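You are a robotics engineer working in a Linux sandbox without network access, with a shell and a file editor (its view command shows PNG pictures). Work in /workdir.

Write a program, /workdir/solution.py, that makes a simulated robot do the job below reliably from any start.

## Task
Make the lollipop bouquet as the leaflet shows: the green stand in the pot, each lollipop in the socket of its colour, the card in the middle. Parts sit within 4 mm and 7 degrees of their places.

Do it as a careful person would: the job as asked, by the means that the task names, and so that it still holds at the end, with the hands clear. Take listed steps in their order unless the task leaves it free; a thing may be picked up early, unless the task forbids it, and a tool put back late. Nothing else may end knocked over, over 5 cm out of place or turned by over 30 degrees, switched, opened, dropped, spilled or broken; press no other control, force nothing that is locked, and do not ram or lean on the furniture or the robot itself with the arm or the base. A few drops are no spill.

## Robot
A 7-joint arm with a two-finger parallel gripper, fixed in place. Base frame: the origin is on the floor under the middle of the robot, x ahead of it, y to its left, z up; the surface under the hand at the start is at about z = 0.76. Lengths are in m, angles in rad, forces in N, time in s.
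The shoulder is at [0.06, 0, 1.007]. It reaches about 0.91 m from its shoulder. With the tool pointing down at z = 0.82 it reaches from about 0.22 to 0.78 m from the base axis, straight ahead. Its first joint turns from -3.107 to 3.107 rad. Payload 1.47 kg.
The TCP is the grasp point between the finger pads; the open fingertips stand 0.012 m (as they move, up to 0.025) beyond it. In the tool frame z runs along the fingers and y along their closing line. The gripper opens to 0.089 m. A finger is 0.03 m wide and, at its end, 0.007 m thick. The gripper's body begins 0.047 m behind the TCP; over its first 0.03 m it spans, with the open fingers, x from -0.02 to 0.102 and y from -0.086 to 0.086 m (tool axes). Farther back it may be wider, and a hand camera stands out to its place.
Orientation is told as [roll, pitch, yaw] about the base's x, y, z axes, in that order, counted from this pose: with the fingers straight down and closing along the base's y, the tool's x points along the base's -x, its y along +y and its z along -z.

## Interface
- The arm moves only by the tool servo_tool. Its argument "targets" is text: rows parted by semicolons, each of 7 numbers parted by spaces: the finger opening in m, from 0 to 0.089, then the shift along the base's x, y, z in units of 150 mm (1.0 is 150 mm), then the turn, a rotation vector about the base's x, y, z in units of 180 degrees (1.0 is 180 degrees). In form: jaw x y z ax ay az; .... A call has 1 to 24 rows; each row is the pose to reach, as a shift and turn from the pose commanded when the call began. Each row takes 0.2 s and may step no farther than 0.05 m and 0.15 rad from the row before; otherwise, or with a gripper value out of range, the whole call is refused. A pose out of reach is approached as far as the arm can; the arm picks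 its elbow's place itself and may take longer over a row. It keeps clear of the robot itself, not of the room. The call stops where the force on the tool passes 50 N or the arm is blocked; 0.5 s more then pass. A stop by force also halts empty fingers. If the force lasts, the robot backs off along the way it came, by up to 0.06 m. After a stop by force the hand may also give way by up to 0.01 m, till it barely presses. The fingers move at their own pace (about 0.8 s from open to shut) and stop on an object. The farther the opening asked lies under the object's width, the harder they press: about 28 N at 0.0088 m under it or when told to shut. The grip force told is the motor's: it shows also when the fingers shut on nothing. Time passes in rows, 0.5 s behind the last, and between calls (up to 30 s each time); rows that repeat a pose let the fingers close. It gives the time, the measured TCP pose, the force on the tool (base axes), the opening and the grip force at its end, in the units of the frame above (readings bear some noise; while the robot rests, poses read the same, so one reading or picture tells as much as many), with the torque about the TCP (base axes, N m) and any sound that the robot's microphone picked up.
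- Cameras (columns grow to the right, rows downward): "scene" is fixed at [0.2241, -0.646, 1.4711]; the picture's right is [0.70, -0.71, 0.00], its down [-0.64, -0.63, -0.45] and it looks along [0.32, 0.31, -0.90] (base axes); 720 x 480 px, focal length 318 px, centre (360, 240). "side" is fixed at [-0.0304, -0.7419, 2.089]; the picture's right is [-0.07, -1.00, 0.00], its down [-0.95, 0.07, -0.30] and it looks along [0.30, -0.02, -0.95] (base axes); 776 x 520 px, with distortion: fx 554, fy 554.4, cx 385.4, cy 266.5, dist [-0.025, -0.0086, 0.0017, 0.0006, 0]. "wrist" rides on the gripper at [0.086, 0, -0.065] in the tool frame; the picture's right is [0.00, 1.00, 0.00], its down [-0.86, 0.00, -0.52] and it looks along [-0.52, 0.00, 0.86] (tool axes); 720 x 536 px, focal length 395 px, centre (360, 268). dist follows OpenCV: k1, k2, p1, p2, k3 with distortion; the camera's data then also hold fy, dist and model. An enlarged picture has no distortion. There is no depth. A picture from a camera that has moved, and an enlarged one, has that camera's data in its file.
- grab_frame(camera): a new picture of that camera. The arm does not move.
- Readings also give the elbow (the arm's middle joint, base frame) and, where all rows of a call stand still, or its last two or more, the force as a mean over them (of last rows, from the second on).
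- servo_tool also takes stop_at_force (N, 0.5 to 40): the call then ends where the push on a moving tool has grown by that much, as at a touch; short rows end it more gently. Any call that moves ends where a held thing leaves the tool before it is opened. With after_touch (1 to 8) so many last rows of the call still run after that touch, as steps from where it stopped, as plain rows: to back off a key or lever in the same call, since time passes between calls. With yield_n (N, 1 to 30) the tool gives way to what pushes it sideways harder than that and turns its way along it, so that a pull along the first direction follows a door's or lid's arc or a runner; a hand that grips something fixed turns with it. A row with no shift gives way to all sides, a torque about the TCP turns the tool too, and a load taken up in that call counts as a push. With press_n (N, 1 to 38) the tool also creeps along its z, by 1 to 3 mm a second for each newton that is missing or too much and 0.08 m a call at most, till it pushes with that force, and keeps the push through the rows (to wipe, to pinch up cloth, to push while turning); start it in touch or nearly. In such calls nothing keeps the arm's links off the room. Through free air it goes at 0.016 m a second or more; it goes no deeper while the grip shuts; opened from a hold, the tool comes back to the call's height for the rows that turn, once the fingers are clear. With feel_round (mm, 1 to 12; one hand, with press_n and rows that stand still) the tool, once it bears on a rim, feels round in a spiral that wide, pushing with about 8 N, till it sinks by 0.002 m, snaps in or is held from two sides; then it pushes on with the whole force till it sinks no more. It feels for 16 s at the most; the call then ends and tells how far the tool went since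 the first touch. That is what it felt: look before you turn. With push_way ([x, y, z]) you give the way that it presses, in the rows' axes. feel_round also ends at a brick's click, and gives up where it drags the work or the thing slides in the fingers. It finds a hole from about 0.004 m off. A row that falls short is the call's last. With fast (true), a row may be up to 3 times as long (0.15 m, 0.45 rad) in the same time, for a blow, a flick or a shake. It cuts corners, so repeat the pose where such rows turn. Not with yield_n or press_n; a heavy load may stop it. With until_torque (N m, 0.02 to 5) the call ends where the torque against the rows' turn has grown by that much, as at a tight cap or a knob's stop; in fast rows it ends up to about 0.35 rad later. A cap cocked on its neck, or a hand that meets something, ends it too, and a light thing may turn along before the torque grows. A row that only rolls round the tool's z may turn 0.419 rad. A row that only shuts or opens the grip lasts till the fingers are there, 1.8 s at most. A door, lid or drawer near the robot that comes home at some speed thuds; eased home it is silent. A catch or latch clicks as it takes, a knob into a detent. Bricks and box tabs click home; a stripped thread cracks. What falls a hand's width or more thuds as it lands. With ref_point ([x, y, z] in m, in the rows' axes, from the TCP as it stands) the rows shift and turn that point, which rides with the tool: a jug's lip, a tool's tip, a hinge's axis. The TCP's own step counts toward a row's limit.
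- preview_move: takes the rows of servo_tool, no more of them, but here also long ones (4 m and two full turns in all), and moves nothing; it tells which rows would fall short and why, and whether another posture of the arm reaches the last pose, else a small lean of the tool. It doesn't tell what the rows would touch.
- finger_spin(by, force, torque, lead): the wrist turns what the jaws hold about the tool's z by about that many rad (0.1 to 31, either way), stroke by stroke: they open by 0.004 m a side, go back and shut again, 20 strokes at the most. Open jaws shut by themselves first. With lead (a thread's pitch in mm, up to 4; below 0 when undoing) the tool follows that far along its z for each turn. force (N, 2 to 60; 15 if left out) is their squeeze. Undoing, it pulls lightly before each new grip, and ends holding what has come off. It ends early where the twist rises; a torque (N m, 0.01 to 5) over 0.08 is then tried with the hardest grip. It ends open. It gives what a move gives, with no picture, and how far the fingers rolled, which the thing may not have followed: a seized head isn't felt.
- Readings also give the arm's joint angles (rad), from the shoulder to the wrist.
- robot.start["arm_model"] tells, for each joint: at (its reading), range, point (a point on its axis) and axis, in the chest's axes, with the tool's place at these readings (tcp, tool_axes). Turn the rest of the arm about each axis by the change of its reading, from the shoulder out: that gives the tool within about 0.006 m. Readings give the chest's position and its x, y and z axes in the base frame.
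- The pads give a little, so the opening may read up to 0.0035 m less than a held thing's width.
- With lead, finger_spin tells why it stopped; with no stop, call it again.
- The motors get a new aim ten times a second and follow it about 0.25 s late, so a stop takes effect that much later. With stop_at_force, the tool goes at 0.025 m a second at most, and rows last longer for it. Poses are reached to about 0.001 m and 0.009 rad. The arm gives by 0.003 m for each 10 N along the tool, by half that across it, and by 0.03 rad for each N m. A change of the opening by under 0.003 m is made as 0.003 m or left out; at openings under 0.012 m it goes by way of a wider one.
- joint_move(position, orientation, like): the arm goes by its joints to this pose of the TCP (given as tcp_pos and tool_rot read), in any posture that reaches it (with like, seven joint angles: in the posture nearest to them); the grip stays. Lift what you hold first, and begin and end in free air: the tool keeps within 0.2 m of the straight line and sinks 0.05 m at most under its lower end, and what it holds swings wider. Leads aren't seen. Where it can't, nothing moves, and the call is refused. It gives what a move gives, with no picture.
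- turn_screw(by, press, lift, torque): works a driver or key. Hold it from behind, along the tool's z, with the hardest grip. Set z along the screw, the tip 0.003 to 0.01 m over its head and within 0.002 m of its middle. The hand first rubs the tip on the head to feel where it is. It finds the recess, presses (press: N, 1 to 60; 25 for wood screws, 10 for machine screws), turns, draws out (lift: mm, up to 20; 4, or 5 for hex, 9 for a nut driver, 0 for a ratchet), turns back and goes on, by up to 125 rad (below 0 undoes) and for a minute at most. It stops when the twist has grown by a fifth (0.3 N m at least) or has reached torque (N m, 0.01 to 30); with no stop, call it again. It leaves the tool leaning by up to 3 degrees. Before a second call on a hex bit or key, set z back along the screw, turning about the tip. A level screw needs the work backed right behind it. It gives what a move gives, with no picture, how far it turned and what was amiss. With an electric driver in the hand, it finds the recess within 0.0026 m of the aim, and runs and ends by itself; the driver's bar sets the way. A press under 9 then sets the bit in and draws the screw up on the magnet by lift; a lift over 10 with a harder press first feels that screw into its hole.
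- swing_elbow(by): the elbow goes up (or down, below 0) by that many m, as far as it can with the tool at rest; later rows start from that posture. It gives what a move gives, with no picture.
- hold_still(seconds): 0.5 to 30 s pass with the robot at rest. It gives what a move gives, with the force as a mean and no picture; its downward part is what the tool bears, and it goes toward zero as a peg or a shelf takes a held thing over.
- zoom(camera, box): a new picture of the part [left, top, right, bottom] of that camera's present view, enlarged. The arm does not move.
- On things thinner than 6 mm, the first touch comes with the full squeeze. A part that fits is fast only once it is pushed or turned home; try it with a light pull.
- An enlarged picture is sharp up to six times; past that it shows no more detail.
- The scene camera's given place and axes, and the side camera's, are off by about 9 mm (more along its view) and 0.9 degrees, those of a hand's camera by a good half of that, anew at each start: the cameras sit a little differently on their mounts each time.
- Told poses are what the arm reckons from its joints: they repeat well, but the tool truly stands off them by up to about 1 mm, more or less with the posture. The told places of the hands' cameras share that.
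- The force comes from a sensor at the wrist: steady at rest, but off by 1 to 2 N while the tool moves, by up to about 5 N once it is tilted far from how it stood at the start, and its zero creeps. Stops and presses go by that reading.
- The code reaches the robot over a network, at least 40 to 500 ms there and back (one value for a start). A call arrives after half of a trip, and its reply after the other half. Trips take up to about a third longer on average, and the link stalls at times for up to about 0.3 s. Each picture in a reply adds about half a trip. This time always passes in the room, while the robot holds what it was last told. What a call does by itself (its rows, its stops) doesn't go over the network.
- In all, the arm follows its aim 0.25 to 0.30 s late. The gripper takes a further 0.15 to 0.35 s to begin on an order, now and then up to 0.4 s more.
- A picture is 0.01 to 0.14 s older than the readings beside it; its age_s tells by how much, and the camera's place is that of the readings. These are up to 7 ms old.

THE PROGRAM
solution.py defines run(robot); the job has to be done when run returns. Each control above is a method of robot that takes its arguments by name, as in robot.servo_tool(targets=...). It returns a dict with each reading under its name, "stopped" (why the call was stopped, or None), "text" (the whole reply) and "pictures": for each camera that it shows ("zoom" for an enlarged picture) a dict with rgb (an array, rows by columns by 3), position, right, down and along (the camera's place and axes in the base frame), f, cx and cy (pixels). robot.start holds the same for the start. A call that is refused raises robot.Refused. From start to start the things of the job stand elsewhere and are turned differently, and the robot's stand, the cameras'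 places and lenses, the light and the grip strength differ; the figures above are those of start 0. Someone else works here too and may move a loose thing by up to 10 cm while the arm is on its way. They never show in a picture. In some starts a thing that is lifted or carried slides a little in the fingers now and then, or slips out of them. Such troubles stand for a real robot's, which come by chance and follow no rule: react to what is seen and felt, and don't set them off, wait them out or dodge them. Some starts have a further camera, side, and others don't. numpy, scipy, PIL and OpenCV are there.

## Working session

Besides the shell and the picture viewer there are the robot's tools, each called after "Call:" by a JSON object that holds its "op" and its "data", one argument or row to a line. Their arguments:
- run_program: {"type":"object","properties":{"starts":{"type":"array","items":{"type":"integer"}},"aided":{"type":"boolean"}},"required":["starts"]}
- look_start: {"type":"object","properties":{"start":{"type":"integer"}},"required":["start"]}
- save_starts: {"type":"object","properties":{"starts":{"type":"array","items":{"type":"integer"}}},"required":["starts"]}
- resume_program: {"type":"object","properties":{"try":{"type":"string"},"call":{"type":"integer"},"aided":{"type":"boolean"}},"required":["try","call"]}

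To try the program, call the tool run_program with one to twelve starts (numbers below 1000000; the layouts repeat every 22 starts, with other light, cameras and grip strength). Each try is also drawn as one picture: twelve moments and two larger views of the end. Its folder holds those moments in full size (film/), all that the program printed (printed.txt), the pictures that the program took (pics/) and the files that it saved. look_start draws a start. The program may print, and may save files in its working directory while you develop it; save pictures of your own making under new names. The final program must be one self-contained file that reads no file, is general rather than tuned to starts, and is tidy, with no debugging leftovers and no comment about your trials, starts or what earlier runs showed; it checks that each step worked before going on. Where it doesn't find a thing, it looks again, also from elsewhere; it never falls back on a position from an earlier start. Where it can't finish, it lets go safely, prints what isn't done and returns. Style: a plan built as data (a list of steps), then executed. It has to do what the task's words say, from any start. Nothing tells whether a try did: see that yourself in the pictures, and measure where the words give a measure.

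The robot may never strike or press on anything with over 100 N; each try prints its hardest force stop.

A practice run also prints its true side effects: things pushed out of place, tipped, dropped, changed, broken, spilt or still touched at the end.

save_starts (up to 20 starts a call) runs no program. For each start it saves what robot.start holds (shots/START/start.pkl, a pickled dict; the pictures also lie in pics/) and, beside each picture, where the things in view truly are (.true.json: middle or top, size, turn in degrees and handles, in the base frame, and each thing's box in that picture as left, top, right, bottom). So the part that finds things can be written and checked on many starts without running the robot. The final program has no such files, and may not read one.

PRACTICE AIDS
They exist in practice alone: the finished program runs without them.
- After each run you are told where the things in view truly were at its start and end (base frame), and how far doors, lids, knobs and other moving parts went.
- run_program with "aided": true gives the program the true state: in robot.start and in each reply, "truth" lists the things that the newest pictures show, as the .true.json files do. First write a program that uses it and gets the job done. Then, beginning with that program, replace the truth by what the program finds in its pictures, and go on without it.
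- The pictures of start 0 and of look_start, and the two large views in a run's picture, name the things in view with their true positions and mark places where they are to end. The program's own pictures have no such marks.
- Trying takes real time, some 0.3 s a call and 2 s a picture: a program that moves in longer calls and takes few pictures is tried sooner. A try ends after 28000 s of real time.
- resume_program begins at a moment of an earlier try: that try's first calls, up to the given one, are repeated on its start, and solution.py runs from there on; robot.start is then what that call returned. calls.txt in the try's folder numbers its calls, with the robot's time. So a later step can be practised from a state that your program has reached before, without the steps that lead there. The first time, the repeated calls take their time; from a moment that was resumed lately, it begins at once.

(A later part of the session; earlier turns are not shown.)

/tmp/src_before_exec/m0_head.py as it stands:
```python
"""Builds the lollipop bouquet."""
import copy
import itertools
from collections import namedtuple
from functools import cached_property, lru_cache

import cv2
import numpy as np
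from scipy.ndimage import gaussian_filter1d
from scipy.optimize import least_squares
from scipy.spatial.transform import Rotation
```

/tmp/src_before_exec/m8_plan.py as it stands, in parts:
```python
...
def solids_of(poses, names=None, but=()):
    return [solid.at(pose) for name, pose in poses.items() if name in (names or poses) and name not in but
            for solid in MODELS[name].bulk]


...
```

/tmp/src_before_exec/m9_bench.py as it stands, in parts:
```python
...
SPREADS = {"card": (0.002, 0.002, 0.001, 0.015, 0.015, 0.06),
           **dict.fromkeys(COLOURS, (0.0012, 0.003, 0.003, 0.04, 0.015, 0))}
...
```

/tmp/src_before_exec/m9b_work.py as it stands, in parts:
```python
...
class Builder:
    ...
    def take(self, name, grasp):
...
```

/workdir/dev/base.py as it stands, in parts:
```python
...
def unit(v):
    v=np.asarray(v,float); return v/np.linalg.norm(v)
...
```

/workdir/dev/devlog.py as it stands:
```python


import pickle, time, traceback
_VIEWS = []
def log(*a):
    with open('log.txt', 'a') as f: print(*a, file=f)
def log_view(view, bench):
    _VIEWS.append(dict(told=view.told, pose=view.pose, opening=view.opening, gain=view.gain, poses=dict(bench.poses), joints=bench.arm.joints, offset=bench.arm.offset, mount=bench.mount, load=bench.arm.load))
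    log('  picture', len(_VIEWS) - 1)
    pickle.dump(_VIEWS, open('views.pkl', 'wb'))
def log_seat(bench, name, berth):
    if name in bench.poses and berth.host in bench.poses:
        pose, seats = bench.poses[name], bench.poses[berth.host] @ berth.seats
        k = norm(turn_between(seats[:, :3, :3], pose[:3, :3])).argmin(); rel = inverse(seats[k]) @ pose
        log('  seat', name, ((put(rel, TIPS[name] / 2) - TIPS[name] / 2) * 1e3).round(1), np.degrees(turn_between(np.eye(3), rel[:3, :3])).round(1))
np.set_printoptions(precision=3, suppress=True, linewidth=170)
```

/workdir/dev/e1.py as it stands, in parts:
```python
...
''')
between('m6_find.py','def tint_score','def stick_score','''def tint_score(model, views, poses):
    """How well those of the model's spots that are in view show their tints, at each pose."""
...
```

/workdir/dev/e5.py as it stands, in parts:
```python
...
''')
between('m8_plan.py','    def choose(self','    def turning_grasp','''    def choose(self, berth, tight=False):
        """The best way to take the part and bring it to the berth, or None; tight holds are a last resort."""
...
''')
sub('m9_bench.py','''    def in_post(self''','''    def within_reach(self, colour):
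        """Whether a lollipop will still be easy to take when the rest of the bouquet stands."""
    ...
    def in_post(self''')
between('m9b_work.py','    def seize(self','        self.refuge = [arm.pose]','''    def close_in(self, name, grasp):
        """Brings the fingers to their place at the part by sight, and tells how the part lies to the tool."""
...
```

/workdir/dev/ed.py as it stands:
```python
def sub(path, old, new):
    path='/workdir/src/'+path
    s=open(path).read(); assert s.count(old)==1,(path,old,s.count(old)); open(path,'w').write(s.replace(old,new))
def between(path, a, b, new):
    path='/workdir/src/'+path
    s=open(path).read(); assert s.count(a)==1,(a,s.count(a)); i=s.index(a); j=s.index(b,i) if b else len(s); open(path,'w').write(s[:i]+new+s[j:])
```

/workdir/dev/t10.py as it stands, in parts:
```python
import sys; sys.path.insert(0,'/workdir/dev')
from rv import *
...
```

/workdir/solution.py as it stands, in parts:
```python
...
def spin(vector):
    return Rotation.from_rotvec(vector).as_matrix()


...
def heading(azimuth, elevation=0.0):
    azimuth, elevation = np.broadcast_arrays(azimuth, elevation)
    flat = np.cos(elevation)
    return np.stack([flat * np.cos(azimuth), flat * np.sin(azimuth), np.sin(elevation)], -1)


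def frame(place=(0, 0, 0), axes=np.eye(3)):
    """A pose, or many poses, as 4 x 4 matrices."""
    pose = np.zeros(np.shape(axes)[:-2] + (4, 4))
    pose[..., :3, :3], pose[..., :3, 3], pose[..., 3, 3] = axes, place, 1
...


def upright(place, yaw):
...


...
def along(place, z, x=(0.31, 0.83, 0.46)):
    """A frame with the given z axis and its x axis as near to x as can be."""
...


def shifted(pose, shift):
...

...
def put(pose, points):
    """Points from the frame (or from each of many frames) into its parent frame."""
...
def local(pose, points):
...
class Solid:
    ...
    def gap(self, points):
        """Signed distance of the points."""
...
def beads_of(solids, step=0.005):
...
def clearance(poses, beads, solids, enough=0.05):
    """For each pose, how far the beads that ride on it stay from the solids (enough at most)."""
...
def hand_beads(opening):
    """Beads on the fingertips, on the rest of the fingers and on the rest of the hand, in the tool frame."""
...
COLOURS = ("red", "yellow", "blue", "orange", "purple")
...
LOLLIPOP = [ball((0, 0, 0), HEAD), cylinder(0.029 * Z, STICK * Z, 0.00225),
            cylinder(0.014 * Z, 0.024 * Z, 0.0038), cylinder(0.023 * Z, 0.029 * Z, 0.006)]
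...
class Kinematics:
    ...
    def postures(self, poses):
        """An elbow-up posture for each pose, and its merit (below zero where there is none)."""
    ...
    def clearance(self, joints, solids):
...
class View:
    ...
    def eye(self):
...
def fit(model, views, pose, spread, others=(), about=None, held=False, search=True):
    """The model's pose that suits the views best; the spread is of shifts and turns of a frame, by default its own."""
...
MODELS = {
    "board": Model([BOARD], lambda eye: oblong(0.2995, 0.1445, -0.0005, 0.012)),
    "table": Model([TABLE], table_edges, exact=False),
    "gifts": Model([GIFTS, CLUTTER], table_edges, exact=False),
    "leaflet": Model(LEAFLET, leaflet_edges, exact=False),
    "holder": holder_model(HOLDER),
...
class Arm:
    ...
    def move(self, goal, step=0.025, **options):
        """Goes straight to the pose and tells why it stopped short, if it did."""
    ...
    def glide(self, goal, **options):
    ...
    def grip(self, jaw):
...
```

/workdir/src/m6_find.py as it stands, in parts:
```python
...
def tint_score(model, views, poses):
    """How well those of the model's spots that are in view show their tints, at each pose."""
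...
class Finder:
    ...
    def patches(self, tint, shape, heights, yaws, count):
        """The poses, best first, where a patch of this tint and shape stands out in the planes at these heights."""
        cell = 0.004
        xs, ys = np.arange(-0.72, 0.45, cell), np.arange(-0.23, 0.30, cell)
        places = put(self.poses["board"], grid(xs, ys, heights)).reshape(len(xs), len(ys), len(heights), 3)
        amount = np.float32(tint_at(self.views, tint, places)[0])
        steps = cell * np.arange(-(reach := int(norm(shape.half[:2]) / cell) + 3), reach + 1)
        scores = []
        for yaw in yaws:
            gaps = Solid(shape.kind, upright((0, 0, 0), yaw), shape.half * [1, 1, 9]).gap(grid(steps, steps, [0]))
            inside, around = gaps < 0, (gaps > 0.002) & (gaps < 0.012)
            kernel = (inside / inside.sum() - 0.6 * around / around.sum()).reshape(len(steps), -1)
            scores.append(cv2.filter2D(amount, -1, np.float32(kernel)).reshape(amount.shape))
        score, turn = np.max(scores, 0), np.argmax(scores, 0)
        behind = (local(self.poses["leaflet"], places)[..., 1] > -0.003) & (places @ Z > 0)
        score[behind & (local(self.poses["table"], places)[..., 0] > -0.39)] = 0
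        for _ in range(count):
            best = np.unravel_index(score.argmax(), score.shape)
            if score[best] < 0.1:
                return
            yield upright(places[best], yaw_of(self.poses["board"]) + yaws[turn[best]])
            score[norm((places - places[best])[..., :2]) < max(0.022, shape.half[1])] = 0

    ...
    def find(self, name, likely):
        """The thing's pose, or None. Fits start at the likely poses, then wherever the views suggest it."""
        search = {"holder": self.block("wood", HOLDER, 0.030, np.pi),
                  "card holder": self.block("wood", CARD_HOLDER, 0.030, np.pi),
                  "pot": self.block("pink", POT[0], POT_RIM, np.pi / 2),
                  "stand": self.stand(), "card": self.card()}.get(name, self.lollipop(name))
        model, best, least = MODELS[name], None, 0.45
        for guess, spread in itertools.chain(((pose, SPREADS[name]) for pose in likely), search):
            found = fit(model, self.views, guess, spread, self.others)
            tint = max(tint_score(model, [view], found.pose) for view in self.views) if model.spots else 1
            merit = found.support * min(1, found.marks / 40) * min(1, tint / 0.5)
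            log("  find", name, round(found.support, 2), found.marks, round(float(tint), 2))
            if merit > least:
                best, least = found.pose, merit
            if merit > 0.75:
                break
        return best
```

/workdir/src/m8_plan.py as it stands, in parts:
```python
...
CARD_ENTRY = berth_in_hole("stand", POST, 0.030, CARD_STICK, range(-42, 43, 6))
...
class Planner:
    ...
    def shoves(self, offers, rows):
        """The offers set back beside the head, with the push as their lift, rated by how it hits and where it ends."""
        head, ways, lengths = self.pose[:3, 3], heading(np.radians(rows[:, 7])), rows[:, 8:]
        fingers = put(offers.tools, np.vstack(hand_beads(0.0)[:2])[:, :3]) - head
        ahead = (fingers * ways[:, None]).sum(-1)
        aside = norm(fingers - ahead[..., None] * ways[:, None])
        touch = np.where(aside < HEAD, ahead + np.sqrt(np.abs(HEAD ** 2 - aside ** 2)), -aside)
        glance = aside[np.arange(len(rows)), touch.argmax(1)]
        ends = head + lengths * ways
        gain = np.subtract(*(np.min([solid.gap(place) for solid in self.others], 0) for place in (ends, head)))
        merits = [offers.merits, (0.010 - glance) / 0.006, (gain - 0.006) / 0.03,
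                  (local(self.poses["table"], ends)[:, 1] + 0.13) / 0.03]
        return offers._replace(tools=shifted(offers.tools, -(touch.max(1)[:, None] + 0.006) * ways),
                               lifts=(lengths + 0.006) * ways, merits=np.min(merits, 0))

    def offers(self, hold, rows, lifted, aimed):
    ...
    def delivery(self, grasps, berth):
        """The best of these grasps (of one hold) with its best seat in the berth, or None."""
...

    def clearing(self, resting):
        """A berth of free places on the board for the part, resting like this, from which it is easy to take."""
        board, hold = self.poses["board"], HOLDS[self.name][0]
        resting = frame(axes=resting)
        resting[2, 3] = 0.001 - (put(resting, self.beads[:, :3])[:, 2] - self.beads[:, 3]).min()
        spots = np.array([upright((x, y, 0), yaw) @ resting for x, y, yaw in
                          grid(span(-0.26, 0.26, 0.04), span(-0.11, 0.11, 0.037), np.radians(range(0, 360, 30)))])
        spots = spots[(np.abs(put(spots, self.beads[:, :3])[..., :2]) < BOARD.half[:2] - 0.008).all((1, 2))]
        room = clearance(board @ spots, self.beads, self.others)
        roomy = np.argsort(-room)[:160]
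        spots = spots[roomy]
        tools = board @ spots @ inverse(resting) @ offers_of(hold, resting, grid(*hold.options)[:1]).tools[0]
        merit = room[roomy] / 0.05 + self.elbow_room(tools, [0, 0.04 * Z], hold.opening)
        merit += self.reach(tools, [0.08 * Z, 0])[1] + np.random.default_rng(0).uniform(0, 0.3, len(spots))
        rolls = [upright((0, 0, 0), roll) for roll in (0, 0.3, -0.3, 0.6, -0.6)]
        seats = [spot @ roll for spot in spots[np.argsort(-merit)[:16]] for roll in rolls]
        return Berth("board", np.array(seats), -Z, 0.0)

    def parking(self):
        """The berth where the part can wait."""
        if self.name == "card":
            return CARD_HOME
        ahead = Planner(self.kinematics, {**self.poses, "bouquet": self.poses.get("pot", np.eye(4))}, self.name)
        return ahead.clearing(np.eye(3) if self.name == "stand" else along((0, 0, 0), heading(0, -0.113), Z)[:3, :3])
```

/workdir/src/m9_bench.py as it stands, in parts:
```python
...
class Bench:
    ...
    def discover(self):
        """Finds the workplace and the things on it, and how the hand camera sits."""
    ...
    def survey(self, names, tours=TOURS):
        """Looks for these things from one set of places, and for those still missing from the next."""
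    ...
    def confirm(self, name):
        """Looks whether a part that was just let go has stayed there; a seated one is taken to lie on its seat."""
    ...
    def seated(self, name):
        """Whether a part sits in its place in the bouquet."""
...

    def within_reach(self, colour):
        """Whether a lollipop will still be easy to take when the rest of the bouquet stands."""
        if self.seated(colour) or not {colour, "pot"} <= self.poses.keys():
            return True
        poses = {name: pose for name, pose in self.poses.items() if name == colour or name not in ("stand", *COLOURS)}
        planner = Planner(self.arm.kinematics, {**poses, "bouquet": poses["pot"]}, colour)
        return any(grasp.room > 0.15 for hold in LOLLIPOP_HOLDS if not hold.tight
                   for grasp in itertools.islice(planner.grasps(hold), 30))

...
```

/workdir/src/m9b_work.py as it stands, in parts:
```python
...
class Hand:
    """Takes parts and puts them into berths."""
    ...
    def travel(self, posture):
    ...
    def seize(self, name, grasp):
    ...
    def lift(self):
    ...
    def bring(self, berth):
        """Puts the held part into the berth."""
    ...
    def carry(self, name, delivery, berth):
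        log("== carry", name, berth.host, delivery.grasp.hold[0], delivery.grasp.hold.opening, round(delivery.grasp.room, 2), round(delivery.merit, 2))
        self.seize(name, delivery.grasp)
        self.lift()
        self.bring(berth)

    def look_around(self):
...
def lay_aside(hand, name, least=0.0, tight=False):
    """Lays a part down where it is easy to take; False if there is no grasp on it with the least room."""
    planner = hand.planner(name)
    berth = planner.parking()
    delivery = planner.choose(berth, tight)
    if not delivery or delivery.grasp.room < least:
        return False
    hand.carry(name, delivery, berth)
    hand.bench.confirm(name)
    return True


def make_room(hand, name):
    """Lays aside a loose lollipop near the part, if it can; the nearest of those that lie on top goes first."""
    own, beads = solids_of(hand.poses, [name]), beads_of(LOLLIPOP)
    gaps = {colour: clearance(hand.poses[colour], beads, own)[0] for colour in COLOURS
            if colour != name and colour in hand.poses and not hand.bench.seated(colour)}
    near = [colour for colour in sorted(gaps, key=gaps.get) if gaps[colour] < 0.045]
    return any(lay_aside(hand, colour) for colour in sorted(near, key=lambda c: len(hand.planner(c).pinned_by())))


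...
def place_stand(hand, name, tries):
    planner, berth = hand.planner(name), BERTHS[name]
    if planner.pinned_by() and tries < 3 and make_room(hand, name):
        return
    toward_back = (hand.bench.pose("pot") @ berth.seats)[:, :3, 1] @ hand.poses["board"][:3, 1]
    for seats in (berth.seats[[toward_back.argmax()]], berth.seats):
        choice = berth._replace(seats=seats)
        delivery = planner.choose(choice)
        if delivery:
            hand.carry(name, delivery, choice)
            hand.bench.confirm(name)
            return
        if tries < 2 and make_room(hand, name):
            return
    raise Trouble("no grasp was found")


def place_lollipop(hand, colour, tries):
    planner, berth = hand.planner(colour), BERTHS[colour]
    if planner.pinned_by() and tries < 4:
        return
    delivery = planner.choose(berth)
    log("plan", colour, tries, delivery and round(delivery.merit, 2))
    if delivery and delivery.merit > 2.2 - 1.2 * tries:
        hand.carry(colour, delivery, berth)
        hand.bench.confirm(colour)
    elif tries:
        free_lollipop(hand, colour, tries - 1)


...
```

View /workdir/pics/a.png

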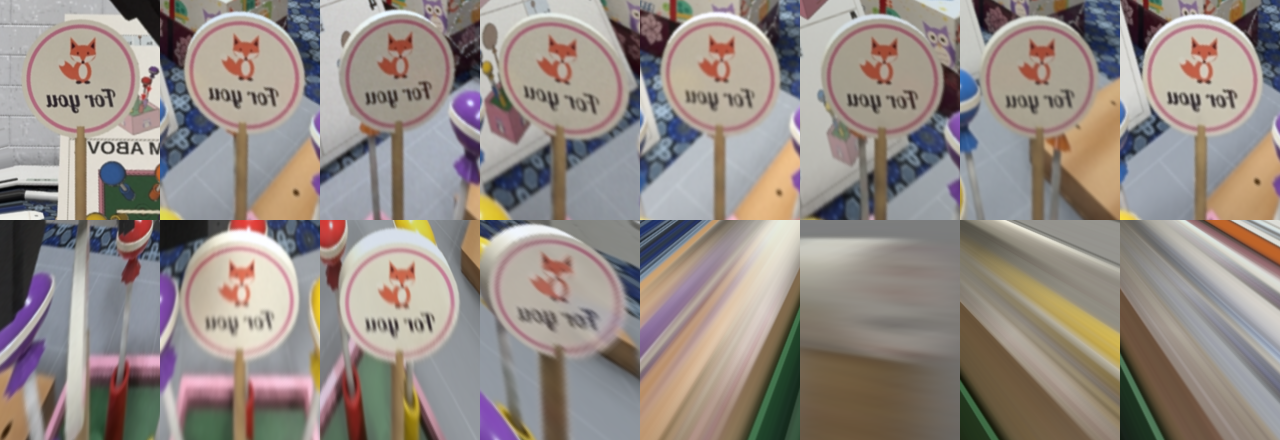

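```bash
cd /workdir && cat > dev/e6.py <<'E'
import sys; sys.path.insert(0,'/workdir/dev')
from ed import *
# parking: also level and raised sticks
sub('m8_plan.py','''        rolls = [upright((0, 0, 0), roll) for roll in (0, 0.3, -0.3, 0.6, -0.6)]
        seats = [spot @ roll for spot in spots[np.argsort(-merit)[:16]] for roll in rolls]
''','''        turns = [frame(axes=spin(pitch * Y) @ spin(roll * Z)) for pitch in pitches for roll in (0, 0.35, -0.35, 0.7, -0.7)]
        seats = [spot @ turn for spot in spots[np.argsort(-merit)[:16]] for turn in turns]
''')
sub('m8_plan.py','''    def clearing(self, resting):
        """A berth of free places on the board for the part, resting like this, from which it is easy to take."""''',
'''    def clearing(self, resting, pitches=(0,)):
        """A berth of free places on the board from which the part, resting like this, is easy to take."""''')
sub('m8_plan.py','''        return ahead.clearing(np.eye(3) if self.name == "stand" else along((0, 0, 0), heading(0, -0.113), Z)[:3, :3])
''','''        if self.name == "stand":
            return ahead.clearing(np.eye(3))
        return ahead.clearing(along((0, 0, 0), heading(0, -0.113), Z)[:3, :3], pitches=(0, 0.13))
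''')
# neighbours
sub('m9_bench.py','''    def within_reach(self''','''    def touching(self, name, gap=0.003):
        """The loose lollipops within this gap of a part, the nearest first."""
        own, beads = solids_of(self.poses, [name]), beads_of(LOLLIPOP, 0.002)
        gaps = {colour: clearance(self.poses[colour], beads, own)[0] for colour in COLOURS
                if colour != name and colour in self.poses and not self.seated(colour)}
        return [colour for colour in sorted(gaps, key=gaps.get) if gaps[colour] < gap]

    def within_reach(self''')
sub('m9_bench.py','''        poses = {name: pose for name, pose in self.poses.items() if name == colour or name not in ("stand", *COLOURS)}
''','''        gone = {"stand", *COLOURS} - {colour, *self.touching(colour)}
        poses = {name: pose for name, pose in self.poses.items() if name not in gone}
''')
between('m9b_work.py','''    own, beads = solids_of(hand.poses, [name]), beads_of(LOLLIPOP)''','    return any(lay_aside','''    near = hand.bench.touching(name, 0.045)
''')
sub('m9b_work.py','''        self.seize(name, delivery.grasp)
        self.lift()
        self.bring(berth)
''','''        disturbed = self.bench.touching(name)
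        self.seize(name, delivery.grasp)
        self.lift()
        self.bring(berth)
        if berth is not CARD_ENTRY:
            self.bench.confirm(name)
        self.bench.survey(disturbed)
''')
sub('m9b_work.py','''    hand.carry(name, delivery, berth)
    hand.bench.confirm(name)
''','''    hand.carry(name, delivery, berth)
''')
sub('m9b_work.py','''            hand.carry(name, delivery, choice)
            hand.bench.confirm(name)
            return
''','''            return hand.carry(name, delivery, choice)
''')
sub('m9b_work.py','''        hand.bench.confirm(colour)
    elif''','''    elif''')
# finder
sub('m6_find.py','''        behind = (local(self.poses["leaflet"], places)[..., 1] > -0.003) & (places @ Z > 0)
        score[behind & (local(self.poses["table"], places)[..., 0] > -0.39)] = 0
''','''        for solid in solids_of(self.poses, ["gifts", "leaflet"]):
            score[solid.gap(places) < 0] = 0
''')
sub('m6_find.py','np.arange(-0.72, 0.45, cell), np.arange(-0.23, 0.30, cell)','np.arange(-0.66, 0.45, cell), np.arange(-0.23, 0.26, cell)')
between('m6_find.py','        model, best, least = MODELS[name], None, 0.45',None,'''        near = ((pose, SPREADS[name], 1.0) for pose in likely)
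        farther = ((pose, 4 * np.array(SPREADS[name]), 0.95) for pose in likely[:1])
        model, best, least = MODELS[name], None, 0.42
        for guess, spread, trust in itertools.chain(near, farther, ((*guess, 0.88) for guess in search)):
            found = fit(model, self.views, guess, spread, self.others)
            tint = max(tint_score(model, [view], found.pose) for view in self.views) if model.spots else 1
            merit = trust * found.support * np.sqrt(min(1, found.marks / 90)) * min(1, tint / 0.5)
            log("  find", name, round(found.support, 2), found.marks, round(float(tint), 2))
            if merit > least:
                best, least = found.pose, merit
            if least > 0.7:
                break
        return best
''')
# shoves
between('m8_plan.py','        glance = aside[np.arange','        return offers._replace','''        weights = np.exp((touch - touch.max(1, keepdims=True)) / 0.001)
        normals = -unit(((fingers - touch[..., None] * ways[:, None]) * weights[..., None]).sum(1))
        ends = head + lengths * unit((ways + normals) * [1, 1, 0])
        gain = np.subtract(*(np.min([solid.gap(place) for solid in self.others], 0) for place in (ends, head)))
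        start, end = (local(self.poses["table"], place)[..., 1] for place in (head, ends))
        merits = [offers.merits, 8 * ((normals * ways).sum(1) - 0.8), 200 * touch.max(1), (gain - 0.006) / 0.03,
                  (end + 0.13) / 0.03, (max(start, 0.13) - end) / 0.015]
''')
E
python3 dev/e6.py && sed -i 's/200 \* touch.max(1), /100 * (HEAD - 0.004 - aside.min(1)), /' src/m8_plan.py && cat src/m*.py dev/devlog.py > /tmp/base.py && cat > dev/probe_tip.py <<'E'

def run(robot):
    hand = Hand(robot); hand.bench.discover(); arm = hand.arm; B = hand.poses["board"]
    spot = put(B, [0.10, -0.02, 0]) if 0 else put(B, [-0.19, 0.0, 0.030])
    out = heading(np.arctan2(spot[1], spot[0]))
    for jaw, lean, slant in [(0.01,0,0),(0.01,0,-15),(0.01,0,-30),(0.01,0,-45),(0.01,0,-60),(0.01,15,0),(0.01,30,0),(0.01,45,0),(0.0,55,0),(0.01,0,25)]:
        arm.grip(jaw)
        base = along(spot, -Z, out if not lean else np.cross(Z, out))
        if slant > 0: base = along(spot, -Z, -out)
        T = base @ frame(axes=Rotation.from_euler("XY", [lean, -slant], degrees=True).as_matrix())
        if T[:3, 2] @ out < -0.05: T = base @ frame(axes=Rotation.from_euler("XY", [-lean, -slant], degrees=True).as_matrix())
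        tips = hand_beads(jaw)[0][:, :3]
        low = np.vstack(hand_beads(jaw)[:2])[:, :3]
        T = shifted(T, spot - put(T, low[put(T, low)[:, 2].argmin()]))
        j, m = arm.kinematics.postures(shifted(T, 0.04 * Z))
        if m[0] < 0: print("unreach", lean, slant); continue
        hand.travel(j[0]); arm.glide(shifted(T, 0.006 * Z))
        s = arm.move(shifted(T, -0.008 * Z), step=0.0007, stop_at_force=2.5)
        print(jaw, lean, slant, "model corner below top by %.1f" % ((spot[2] - put(arm.pose, low)[:, 2].min()) * 1e3), "tips %.1f" % ((spot[2] - put(arm.pose, tips)[:, 2].min()) * 1e3), arm.force, bool(s), (B[:3,:3].T@T[:3,2]).round(2))
        arm.move(shifted(T, 0.05 * Z))
E
cat /tmp/base.py dev/probe_tip.py > solution.py
```

```text
(no output)
```

Call:
{"op": "run_program", "data": {
  "starts": [9]
}}

```text
start 9: the program ran to its end; ended at 100 s after 47 calls; force stops 0; side effects: none; picture: runs/019_start9/film.png
truly, at the start (base frame, m): pink flower pot middle [0.496, 0.197, 0.802], turned 146.0 degrees; green stand middle [0.656, 0.112, 0.801], turned -33.0 degrees; red lollipop middle [0.396, 0.121, 0.774], turned 70.0 degrees; yellow lollipop middle [0.378, 0.222, 0.788], turned -131.0 degrees; blue lollipop middle [0.526, 0.431, 0.794], turned 15.0 degrees; orange lollipop middle [0.331, 0.237, 0.778], turned 52.0 degrees; purple lollipop middle [0.338, 0.499, 0.769], turned -28.0 degrees; round greeting card middle [0.741, 0.061, 0.867], turned -45.0 degrees; lollipop holder middle [0.392, 0.322, 0.784], turned -45.0 degrees; grey work board middle [0.527, 0.187, 0.764], turned -45.0 degrees
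truly, at the end (base frame, m): pink flower pot middle [0.496, 0.197, 0.802], turned 146.0 degrees; green stand middle [0.656, 0.112, 0.801], turned -33.0 degrees; red lollipop middle [0.396, 0.121, 0.774], turned 70.0 degrees; yellow lollipop middle [0.378, 0.222, 0.788], turned -131.0 degrees; blue lollipop middle [0.526, 0.431, 0.794], turned 15.0 degrees; orange lollipop middle [0.331, 0.237, 0.778], turned 52.0 degrees; purple lollipop middle [0.338, 0.499, 0.769], turned -28.0 degrees; round greeting card middle [0.741, 0.061, 0.867], turned -45.0 degrees; lollipop holder middle [0.392, 0.322, 0.784], turned -45.0 degrees; grey work board middle [0.527, 0.187, 0.764], turned -45.0 degrees; gift with a red bow middle [0.497, 0.578, 0.859], turned -44.0 degrees; maroon gift middle [0.496, 0.58, 0.792], turned -45.0 degrees; leaflet middle [0.753, 0.343, 0.893], turned -45.0 degrees; card holder middle [0.739, 0.06, 0.784], turned -45.0 degrees
0.01 0 0 model corner below top by -0.4 tips -0.4 [-0.1 -0.2  0.1] True [ 0.  0. -1.]
0.01 0 -15 model corner below top by 0.0 tips 0.0 [-0.3 -0.8  1.5] True [ 0.03  0.26 -0.97]
0.01 0 -30 model corner below top by 0.2 tips 0.2 [ 0.2 -0.1  0.5] True [ 0.05  0.5  -0.87]
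unreach 0 -45
unreach 0 -60
0.01 15 0 model corner below top by 0.5 tips 0.5 [ 0.2 -0.3  0.7] True [ 0.03  0.26 -0.97]
0.01 30 0 model corner below top by 0.5 tips 0.5 [0.1 0.1 0.7] True [ 0.05  0.5  -0.87]
unreach 45 0
unreach 55 0
0.01 0 25 model corner below top by 0.1 tips 0.1 [0.5 0.1 0.5] True [ 0.04  0.42 -0.91]
```

```bash
cd /workdir && sh dev/mk.sh && wc -l src/*.py solution.py && cat dev/mk.sh dev/devlog.py && cat src/m0_head.py src/m1_geom.py src/m2_parts.py
```

```text
    11 src/m0_head.py
   196 src/m1_geom.py
    79 src/m2_parts.py
    97 src/m3_kin.py
   118 src/m4_view.py
   167 src/m5_fit.py
   101 src/m5b_models.py
   179 src/m6_find.py
   136 src/m7_arm.py
   284 src/m8_plan.py
   162 src/m9_bench.py
   346 src/m9b_work.py
  1892 solution.py
  3768 total
#!/bin/sh
cd /workdir; cat src/m*.py dev/devlog.py > solution.py; python3 -m py_compile solution.py && python3 -m pyflakes solution.py 2>/dev/null; rm -rf __pycache__


import pickle, time, traceback
_VIEWS = []
def log(*a):
    with open('log.txt', 'a') as f: print(*a, file=f)
def log_view(view, bench):
    _VIEWS.append(dict(told=view.told, pose=view.pose, opening=view.opening, gain=view.gain, poses=dict(bench.poses), joints=bench.arm.joints, offset=bench.arm.offset, mount=bench.mount, load=bench.arm.load))
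    log('  picture', len(_VIEWS) - 1)
    pickle.dump(_VIEWS, open('views.pkl', 'wb'))
def log_seat(bench, name, berth):
    if name in bench.poses and berth.host in bench.poses:
        pose, seats = bench.poses[name], bench.poses[berth.host] @ berth.seats
        k = norm(turn_between(seats[:, :3, :3], pose[:3, :3])).argmin(); rel = inverse(seats[k]) @ pose
        log('  seat', name, ((put(rel, TIPS[name] / 2) - TIPS[name] / 2) * 1e3).round(1), np.degrees(turn_between(np.eye(3), rel[:3, :3])).round(1))
np.set_printoptions(precision=3, suppress=True, linewidth=170)
"""Builds the lollipop bouquet."""
import copy
import itertools
from collections import defaultdict, namedtuple
from functools import cached_property, lru_cache

import cv2
import numpy as np
from scipy.ndimage import gaussian_filter1d
from scipy.optimize import least_squares
from scipy.spatial.transform import Rotation


# ---------------------------------------------------------------- geometry

X, Y, Z = np.eye(3)


def norm(v):
    return np.linalg.norm(v, axis=-1)


def unit(v):
    v = np.asarray(v, float)
    return v / np.maximum(norm(v), 1e-12)[..., None]


def spin(vector):
    return Rotation.from_rotvec(vector).as_matrix()


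def turn_between(start, end):
    """The rotation vector that takes one rotation matrix to another."""
    return Rotation.from_matrix(end @ np.swapaxes(start, -1, -2)).as_rotvec()


def angle(a, b):
    return np.arccos(np.clip(unit(a) @ unit(b), -1, 1))


def heading(azimuth, elevation=0.0):
    azimuth, elevation = np.broadcast_arrays(azimuth, elevation)
    flat = np.cos(elevation)
    return np.stack([flat * np.cos(azimuth), flat * np.sin(azimuth), np.sin(elevation)], -1)


def frame(place=(0, 0, 0), axes=np.eye(3)):
    """A pose, or many poses, as 4 x 4 matrices."""
    pose = np.zeros(np.shape(axes)[:-2] + (4, 4))
    pose[..., :3, :3], pose[..., :3, 3], pose[..., 3, 3] = axes, place, 1
    return pose


def upright(place, yaw):
    return frame(place, spin(yaw * Z))


def yaw_of(pose):
    return np.arctan2(pose[1, 0], pose[0, 0])


def along(place, z, x=(0.31, 0.83, 0.46)):
    """A frame with the given z axis and its x axis as near to x as can be."""
    z = unit(z)
    y = unit(np.cross(z, x))
    return frame(place, np.array([np.cross(y, z), y, z]).T)


def shifted(pose, shift):
    pose = np.array(pose)
    pose[..., :3, 3] += shift
    return pose


def between(start, end, step, turn):
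    """Poses from start to end on the straight way, at most a step and a turn apart."""
    shift, vector = end[:3, 3] - start[:3, 3], turn_between(start[:3, :3], end[:3, :3])
    shares = span(0, 1, 1 / max(norm(shift) / step, norm(vector) / turn, 1))
    return np.array([frame(start[:3, 3] + share * shift, spin(share * vector) @ start[:3, :3]) for share in shares])


def inverse(pose):
    return np.linalg.inv(pose)


def put(pose, points):
    """Points from the frame (or from each of many frames) into its parent frame."""
    points = np.asarray(points, float)
    if pose.ndim == 2:
        return points @ pose[:3, :3].T + pose[:3, 3]
    return points @ np.swapaxes(pose[..., :3, :3], -1, -2) + pose[..., None, :3, 3]


def local(pose, points):
    return (points - pose[:3, 3]) @ pose[:3, :3]


def grid(*axes):
    return np.stack(np.meshgrid(*axes, indexing="ij"), -1).reshape(-1, len(axes))


def span(low, high, step):
    return np.linspace(low, high, int(np.ceil((high - low) / step - 1e-9)) + 1)


def climb(rate, low, high, count=2500, rounds=12):
    """Rows of values between low and high that rate well, the best first; found by varying the best ones so far."""
    chance = np.random.default_rng(0)
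    rows = chance.uniform(low, high, (count, len(low)))
    for _ in range(rounds):
        best = rows[np.argsort(-rate(rows))[:count // 50]]
        shape = (10, *best.shape)
        noise = chance.normal(size=shape) * 0.25 * 10 ** chance.uniform(-1.5, 0, shape)
        rows = np.vstack([best, *np.clip(best + noise * np.subtract(high, low), low, high)])
    return best


class Solid:
    """A box, a cylinder (about its z) or a ball, given by its pose and half sizes."""

    def __init__(self, kind, pose, half):
        self.kind, self.pose, self.half = kind, pose, np.array(half, float)

    def at(self, pose):
        return Solid(self.kind, pose @ self.pose, self.half)

    def gap(self, points):
        """Signed distance of the points."""
        p = local(self.pose, points)
        if self.kind == "ball":
            return norm(p) - self.half[0]
        if self.kind == "cylinder":
            over = [np.hypot(p[..., 0], p[..., 1]) - self.half[0], np.abs(p[..., 2]) - self.half[2]]
        else:
            over = [np.abs(p[..., k]) - self.half[k] for k in range(3)]
        outside = np.sqrt(sum(np.maximum(d, 0) ** 2 for d in over))
        return outside + np.minimum(np.maximum.reduce(over), 0)

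    def line_gap(self, starts, ends):
        """The least signed distance along each segment."""
        low, high = np.zeros(len(starts)), np.ones(len(starts))
        for _ in range(12):
            middle = (low + high) / 2
            gaps = self.gap(starts + (middle + [[-1e-4], [1e-4]])[..., None] * (ends - starts))
            rising = gaps[1] > gaps[0]
            low, high = np.where(rising, low, middle), np.where(rising, middle, high)
        return gaps.min(0)

    def beads(self, step):
        """Rows of (x, y, z, radius): small balls that trace the solid's surface."""
        hx, hy, hz = self.half
        if self.kind == "ball":
            points, radius = np.zeros((1, 3)), hx
        elif self.kind == "cylinder" and hz > hx:
            points, radius = np.outer(span(hx - hz, hz - hx, step), Z), hx
        elif self.kind == "cylinder":
            rings = grid(span(0, 2 * np.pi, step / hx), [hx - hz, hx / 2, 0])
            points, radius = heading(rings[:, 0]) * rings[:, 1:], hz
        else:
            points, radius = grid(*(span(-h, h, step) for h in self.half)), 0.0
            points = points[(np.abs(points) > self.half - 1e-9).any(1)]
        return np.c_[put(self.pose, points), np.full(len(points), radius)]


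def box(xs, ys, zs):
    ends = np.sort(np.array([xs, ys, zs], float))
    return Solid("box", frame(ends.mean(1)), (ends[:, 1] - ends[:, 0]) / 2)


def cylinder(a, b, radius):
    a, b = np.asarray(a, float), np.asarray(b, float)
    return Solid("cylinder", along((a + b) / 2, b - a), [radius, radius, norm(b - a) / 2])


def ball(centre, radius):
    return Solid("ball", frame(centre), [radius] * 3)


def beads_of(solids, step=0.005):
    return np.vstack([solid.beads(step) for solid in solids])


def clearance(poses, beads, solids, enough=0.05):
    """For each pose, how far the beads that ride on it stay from the solids (enough at most)."""
    poses = np.asarray(poses).reshape(-1, 4, 4)
    least = np.full(len(poses), enough)
    middle = beads[:, :3].mean(0)
    reach = (norm(beads[:, :3] - middle) + beads[:, 3]).max()
    middles, points = put(poses, middle[None])[:, 0], put(poses, beads[:, :3])
    for solid in solids:
        near = solid.gap(middles) - reach < least
        if near.any():
            least[near] = np.minimum(least[near], (solid.gap(points[near]) - beads[:, 3]).min(1))
    return least


def hidden(eye, points, solids, margin):
    """Which points have their line of sight pass within the margin of a solid."""
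    starts = points + 0.002 * unit(eye - points)
    middle = points.mean(0)
    spread = norm(points - middle).max()
    result = np.zeros(len(points), bool)
    sight = np.linspace(middle, eye, 24)
    for solid in solids:
        if solid.gap(sight).min() < spread + norm(sight[1] - sight[0]):
            result |= solid.line_gap(starts, eye) < margin
    return result


# ---------------------------------------------------------------- the hand

CAMERA_AT = np.array([0.086, 0.0, -0.065])
CAMERA_LOOKS = unit([-0.516, 0.0, 0.856])
WIDE_OPEN = 0.0885
NO_LOAD = np.zeros((0, 4))


def fingertip(opening):
    """How far the fingertips stand beyond the TCP; the fingers swing on 55 mm links."""
    return np.sqrt(0.055 ** 2 - (opening / 2 - 0.009) ** 2) - 0.030


def finger_solids(opening):
    y, z = opening / 2, fingertip(opening)
    solids = []
    for side in (1, -1):
        solids += [box((-0.0158, 0.0158), (side * y, side * (y + 0.007)), (z - 0.040, z)),
                   box((-0.009, 0.009), (side * y, side * (y + 0.0135)), (z - 0.040, z - 0.006)),
                   box((-0.016, 0.016), (side * y, side * (y + 0.019)), (z - 0.055, z - 0.038)),
                   box((-0.012, 0.012), (side * y, side * (y + 0.035)), (z - 0.066, z - 0.050)),
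                   box((-0.010, 0.010), (side * y, side * (0.061 + 0.64 * y)), (-0.090, z - 0.060))]
    return solids


@lru_cache(None)
def hand_beads(opening):
    """Beads on the fingertips, on the rest of the fingers and on the rest of the hand, in the tool frame."""
    body = [box((-0.021, 0.021), (-0.050, 0.050), (-0.075, -0.047)),
            box((-0.038, 0.038), (-0.050, 0.050), (-0.150, -0.075)),
            box((-0.053, -0.030), (-0.022, 0.022), (-0.112, -0.066)),
            box((0.066, 0.112), (-0.016, 0.016), (-0.095, -0.047)),
            cylinder((0.03, 0, -0.125), (0.09, 0, -0.08), 0.010),
            cylinder((0, -0.055, -0.165), (0, 0.055, -0.165), 0.012)]
    fingers = finger_solids(opening)
    blades = beads_of(fingers[0:2] + fingers[5:7], 0.0055)
    tip = blades[:, 2] > fingertip(opening) - 0.0061
    return blades[tip], blades[~tip], beads_of(fingers[2:5] + fingers[7:] + body, 0.013)


# ---------------------------------------------------------------- the workplace

# The board's frame lies in the middle of its top, with y away from the robot. The table's frame lies near it.
BOARD_TOP = 0.769
BOARD = box((-0.300, 0.300), (-0.145, 0.145), (-0.030, 0))
TABLE = box((-1.200, 0.430), (-0.195, 0.900), (-0.060, -0.009))
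GIFTS = box((-0.387, -0.214), (0.163, 0.520), (-0.009, 0.130))
CLUTTER = box((-1.200, 0.430), (0.300, 0.900), (-0.009, 0.130))
LEAFLET_LEAN = frame((0, 0, -0.009), spin(-0.525 * X))
LEAFLET = [box((-0.215, 0.215), (-0.003, 0.100), (0, 0.310)).at(LEAFLET_LEAN)]
HOLDER = box((-0.085, 0.085), (-0.052, 0.052), (0, 0.030))
CARD_HOLDER = box((-0.030, 0.030), (-0.025, 0.025), (0, 0.030))
CARD_HOLE = along(0.030 * Z, -Z, X)


# ---------------------------------------------------------------- the parts, each in its own frame

POT_RIM, POT_FLOOR = 0.066, 0.050
POT = [box((-0.049, 0.049), (-0.049, 0.049), (0, POT_FLOOR))] + [
    box((0.043, 0.049), (-0.049, 0.049), (POT_FLOOR, POT_RIM)).at(upright((0, 0, 0), k * np.pi / 2)) for k in range(4)]

# A socket's frame lies in its mouth, with z into the hole.
COLOURS = ("red", "yellow", "blue", "orange", "purple")
SOCKETS = {colour: along(0.0328 * heading(azimuth) + 0.0388 * Z, -heading(azimuth, np.radians(74)), heading(azimuth))
           for colour, azimuth in zip(COLOURS, np.radians(np.arange(-90, 270, 72)))}
POST = along(0.064 * Z, -Z, X)
SOCKET_DEPTH, POST_DEPTH = 0.032, 0.0585
PLATE = box((-0.0425, 0.0425), (-0.0425, 0.0425), (0, 0.006))
STAND = [PLATE, cylinder((0, 0, 0), 0.058 * Z, 0.009).at(POST),
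         *(cylinder((0, 0, 0), 0.034 * Z, 0.0062).at(socket) for socket in SOCKETS.values())]

# Lollipop and card have their frame in the middle of head and disc, with z along the stick.
HEAD, STICK = 0.015, 0.112
LOLLIPOP = [ball((0, 0, 0), HEAD), cylinder(0.029 * Z, STICK * Z, 0.00225),
            cylinder(0.014 * Z, 0.024 * Z, 0.0038), cylinder(0.023 * Z, 0.029 * Z, 0.006)]
DISC, CARD_STICK = 0.030, 0.155
CARD = [cylinder(-0.002 * Y, 0.002 * Y, DISC), cylinder(0.028 * Z, CARD_STICK * Z, 0.0029)]
```

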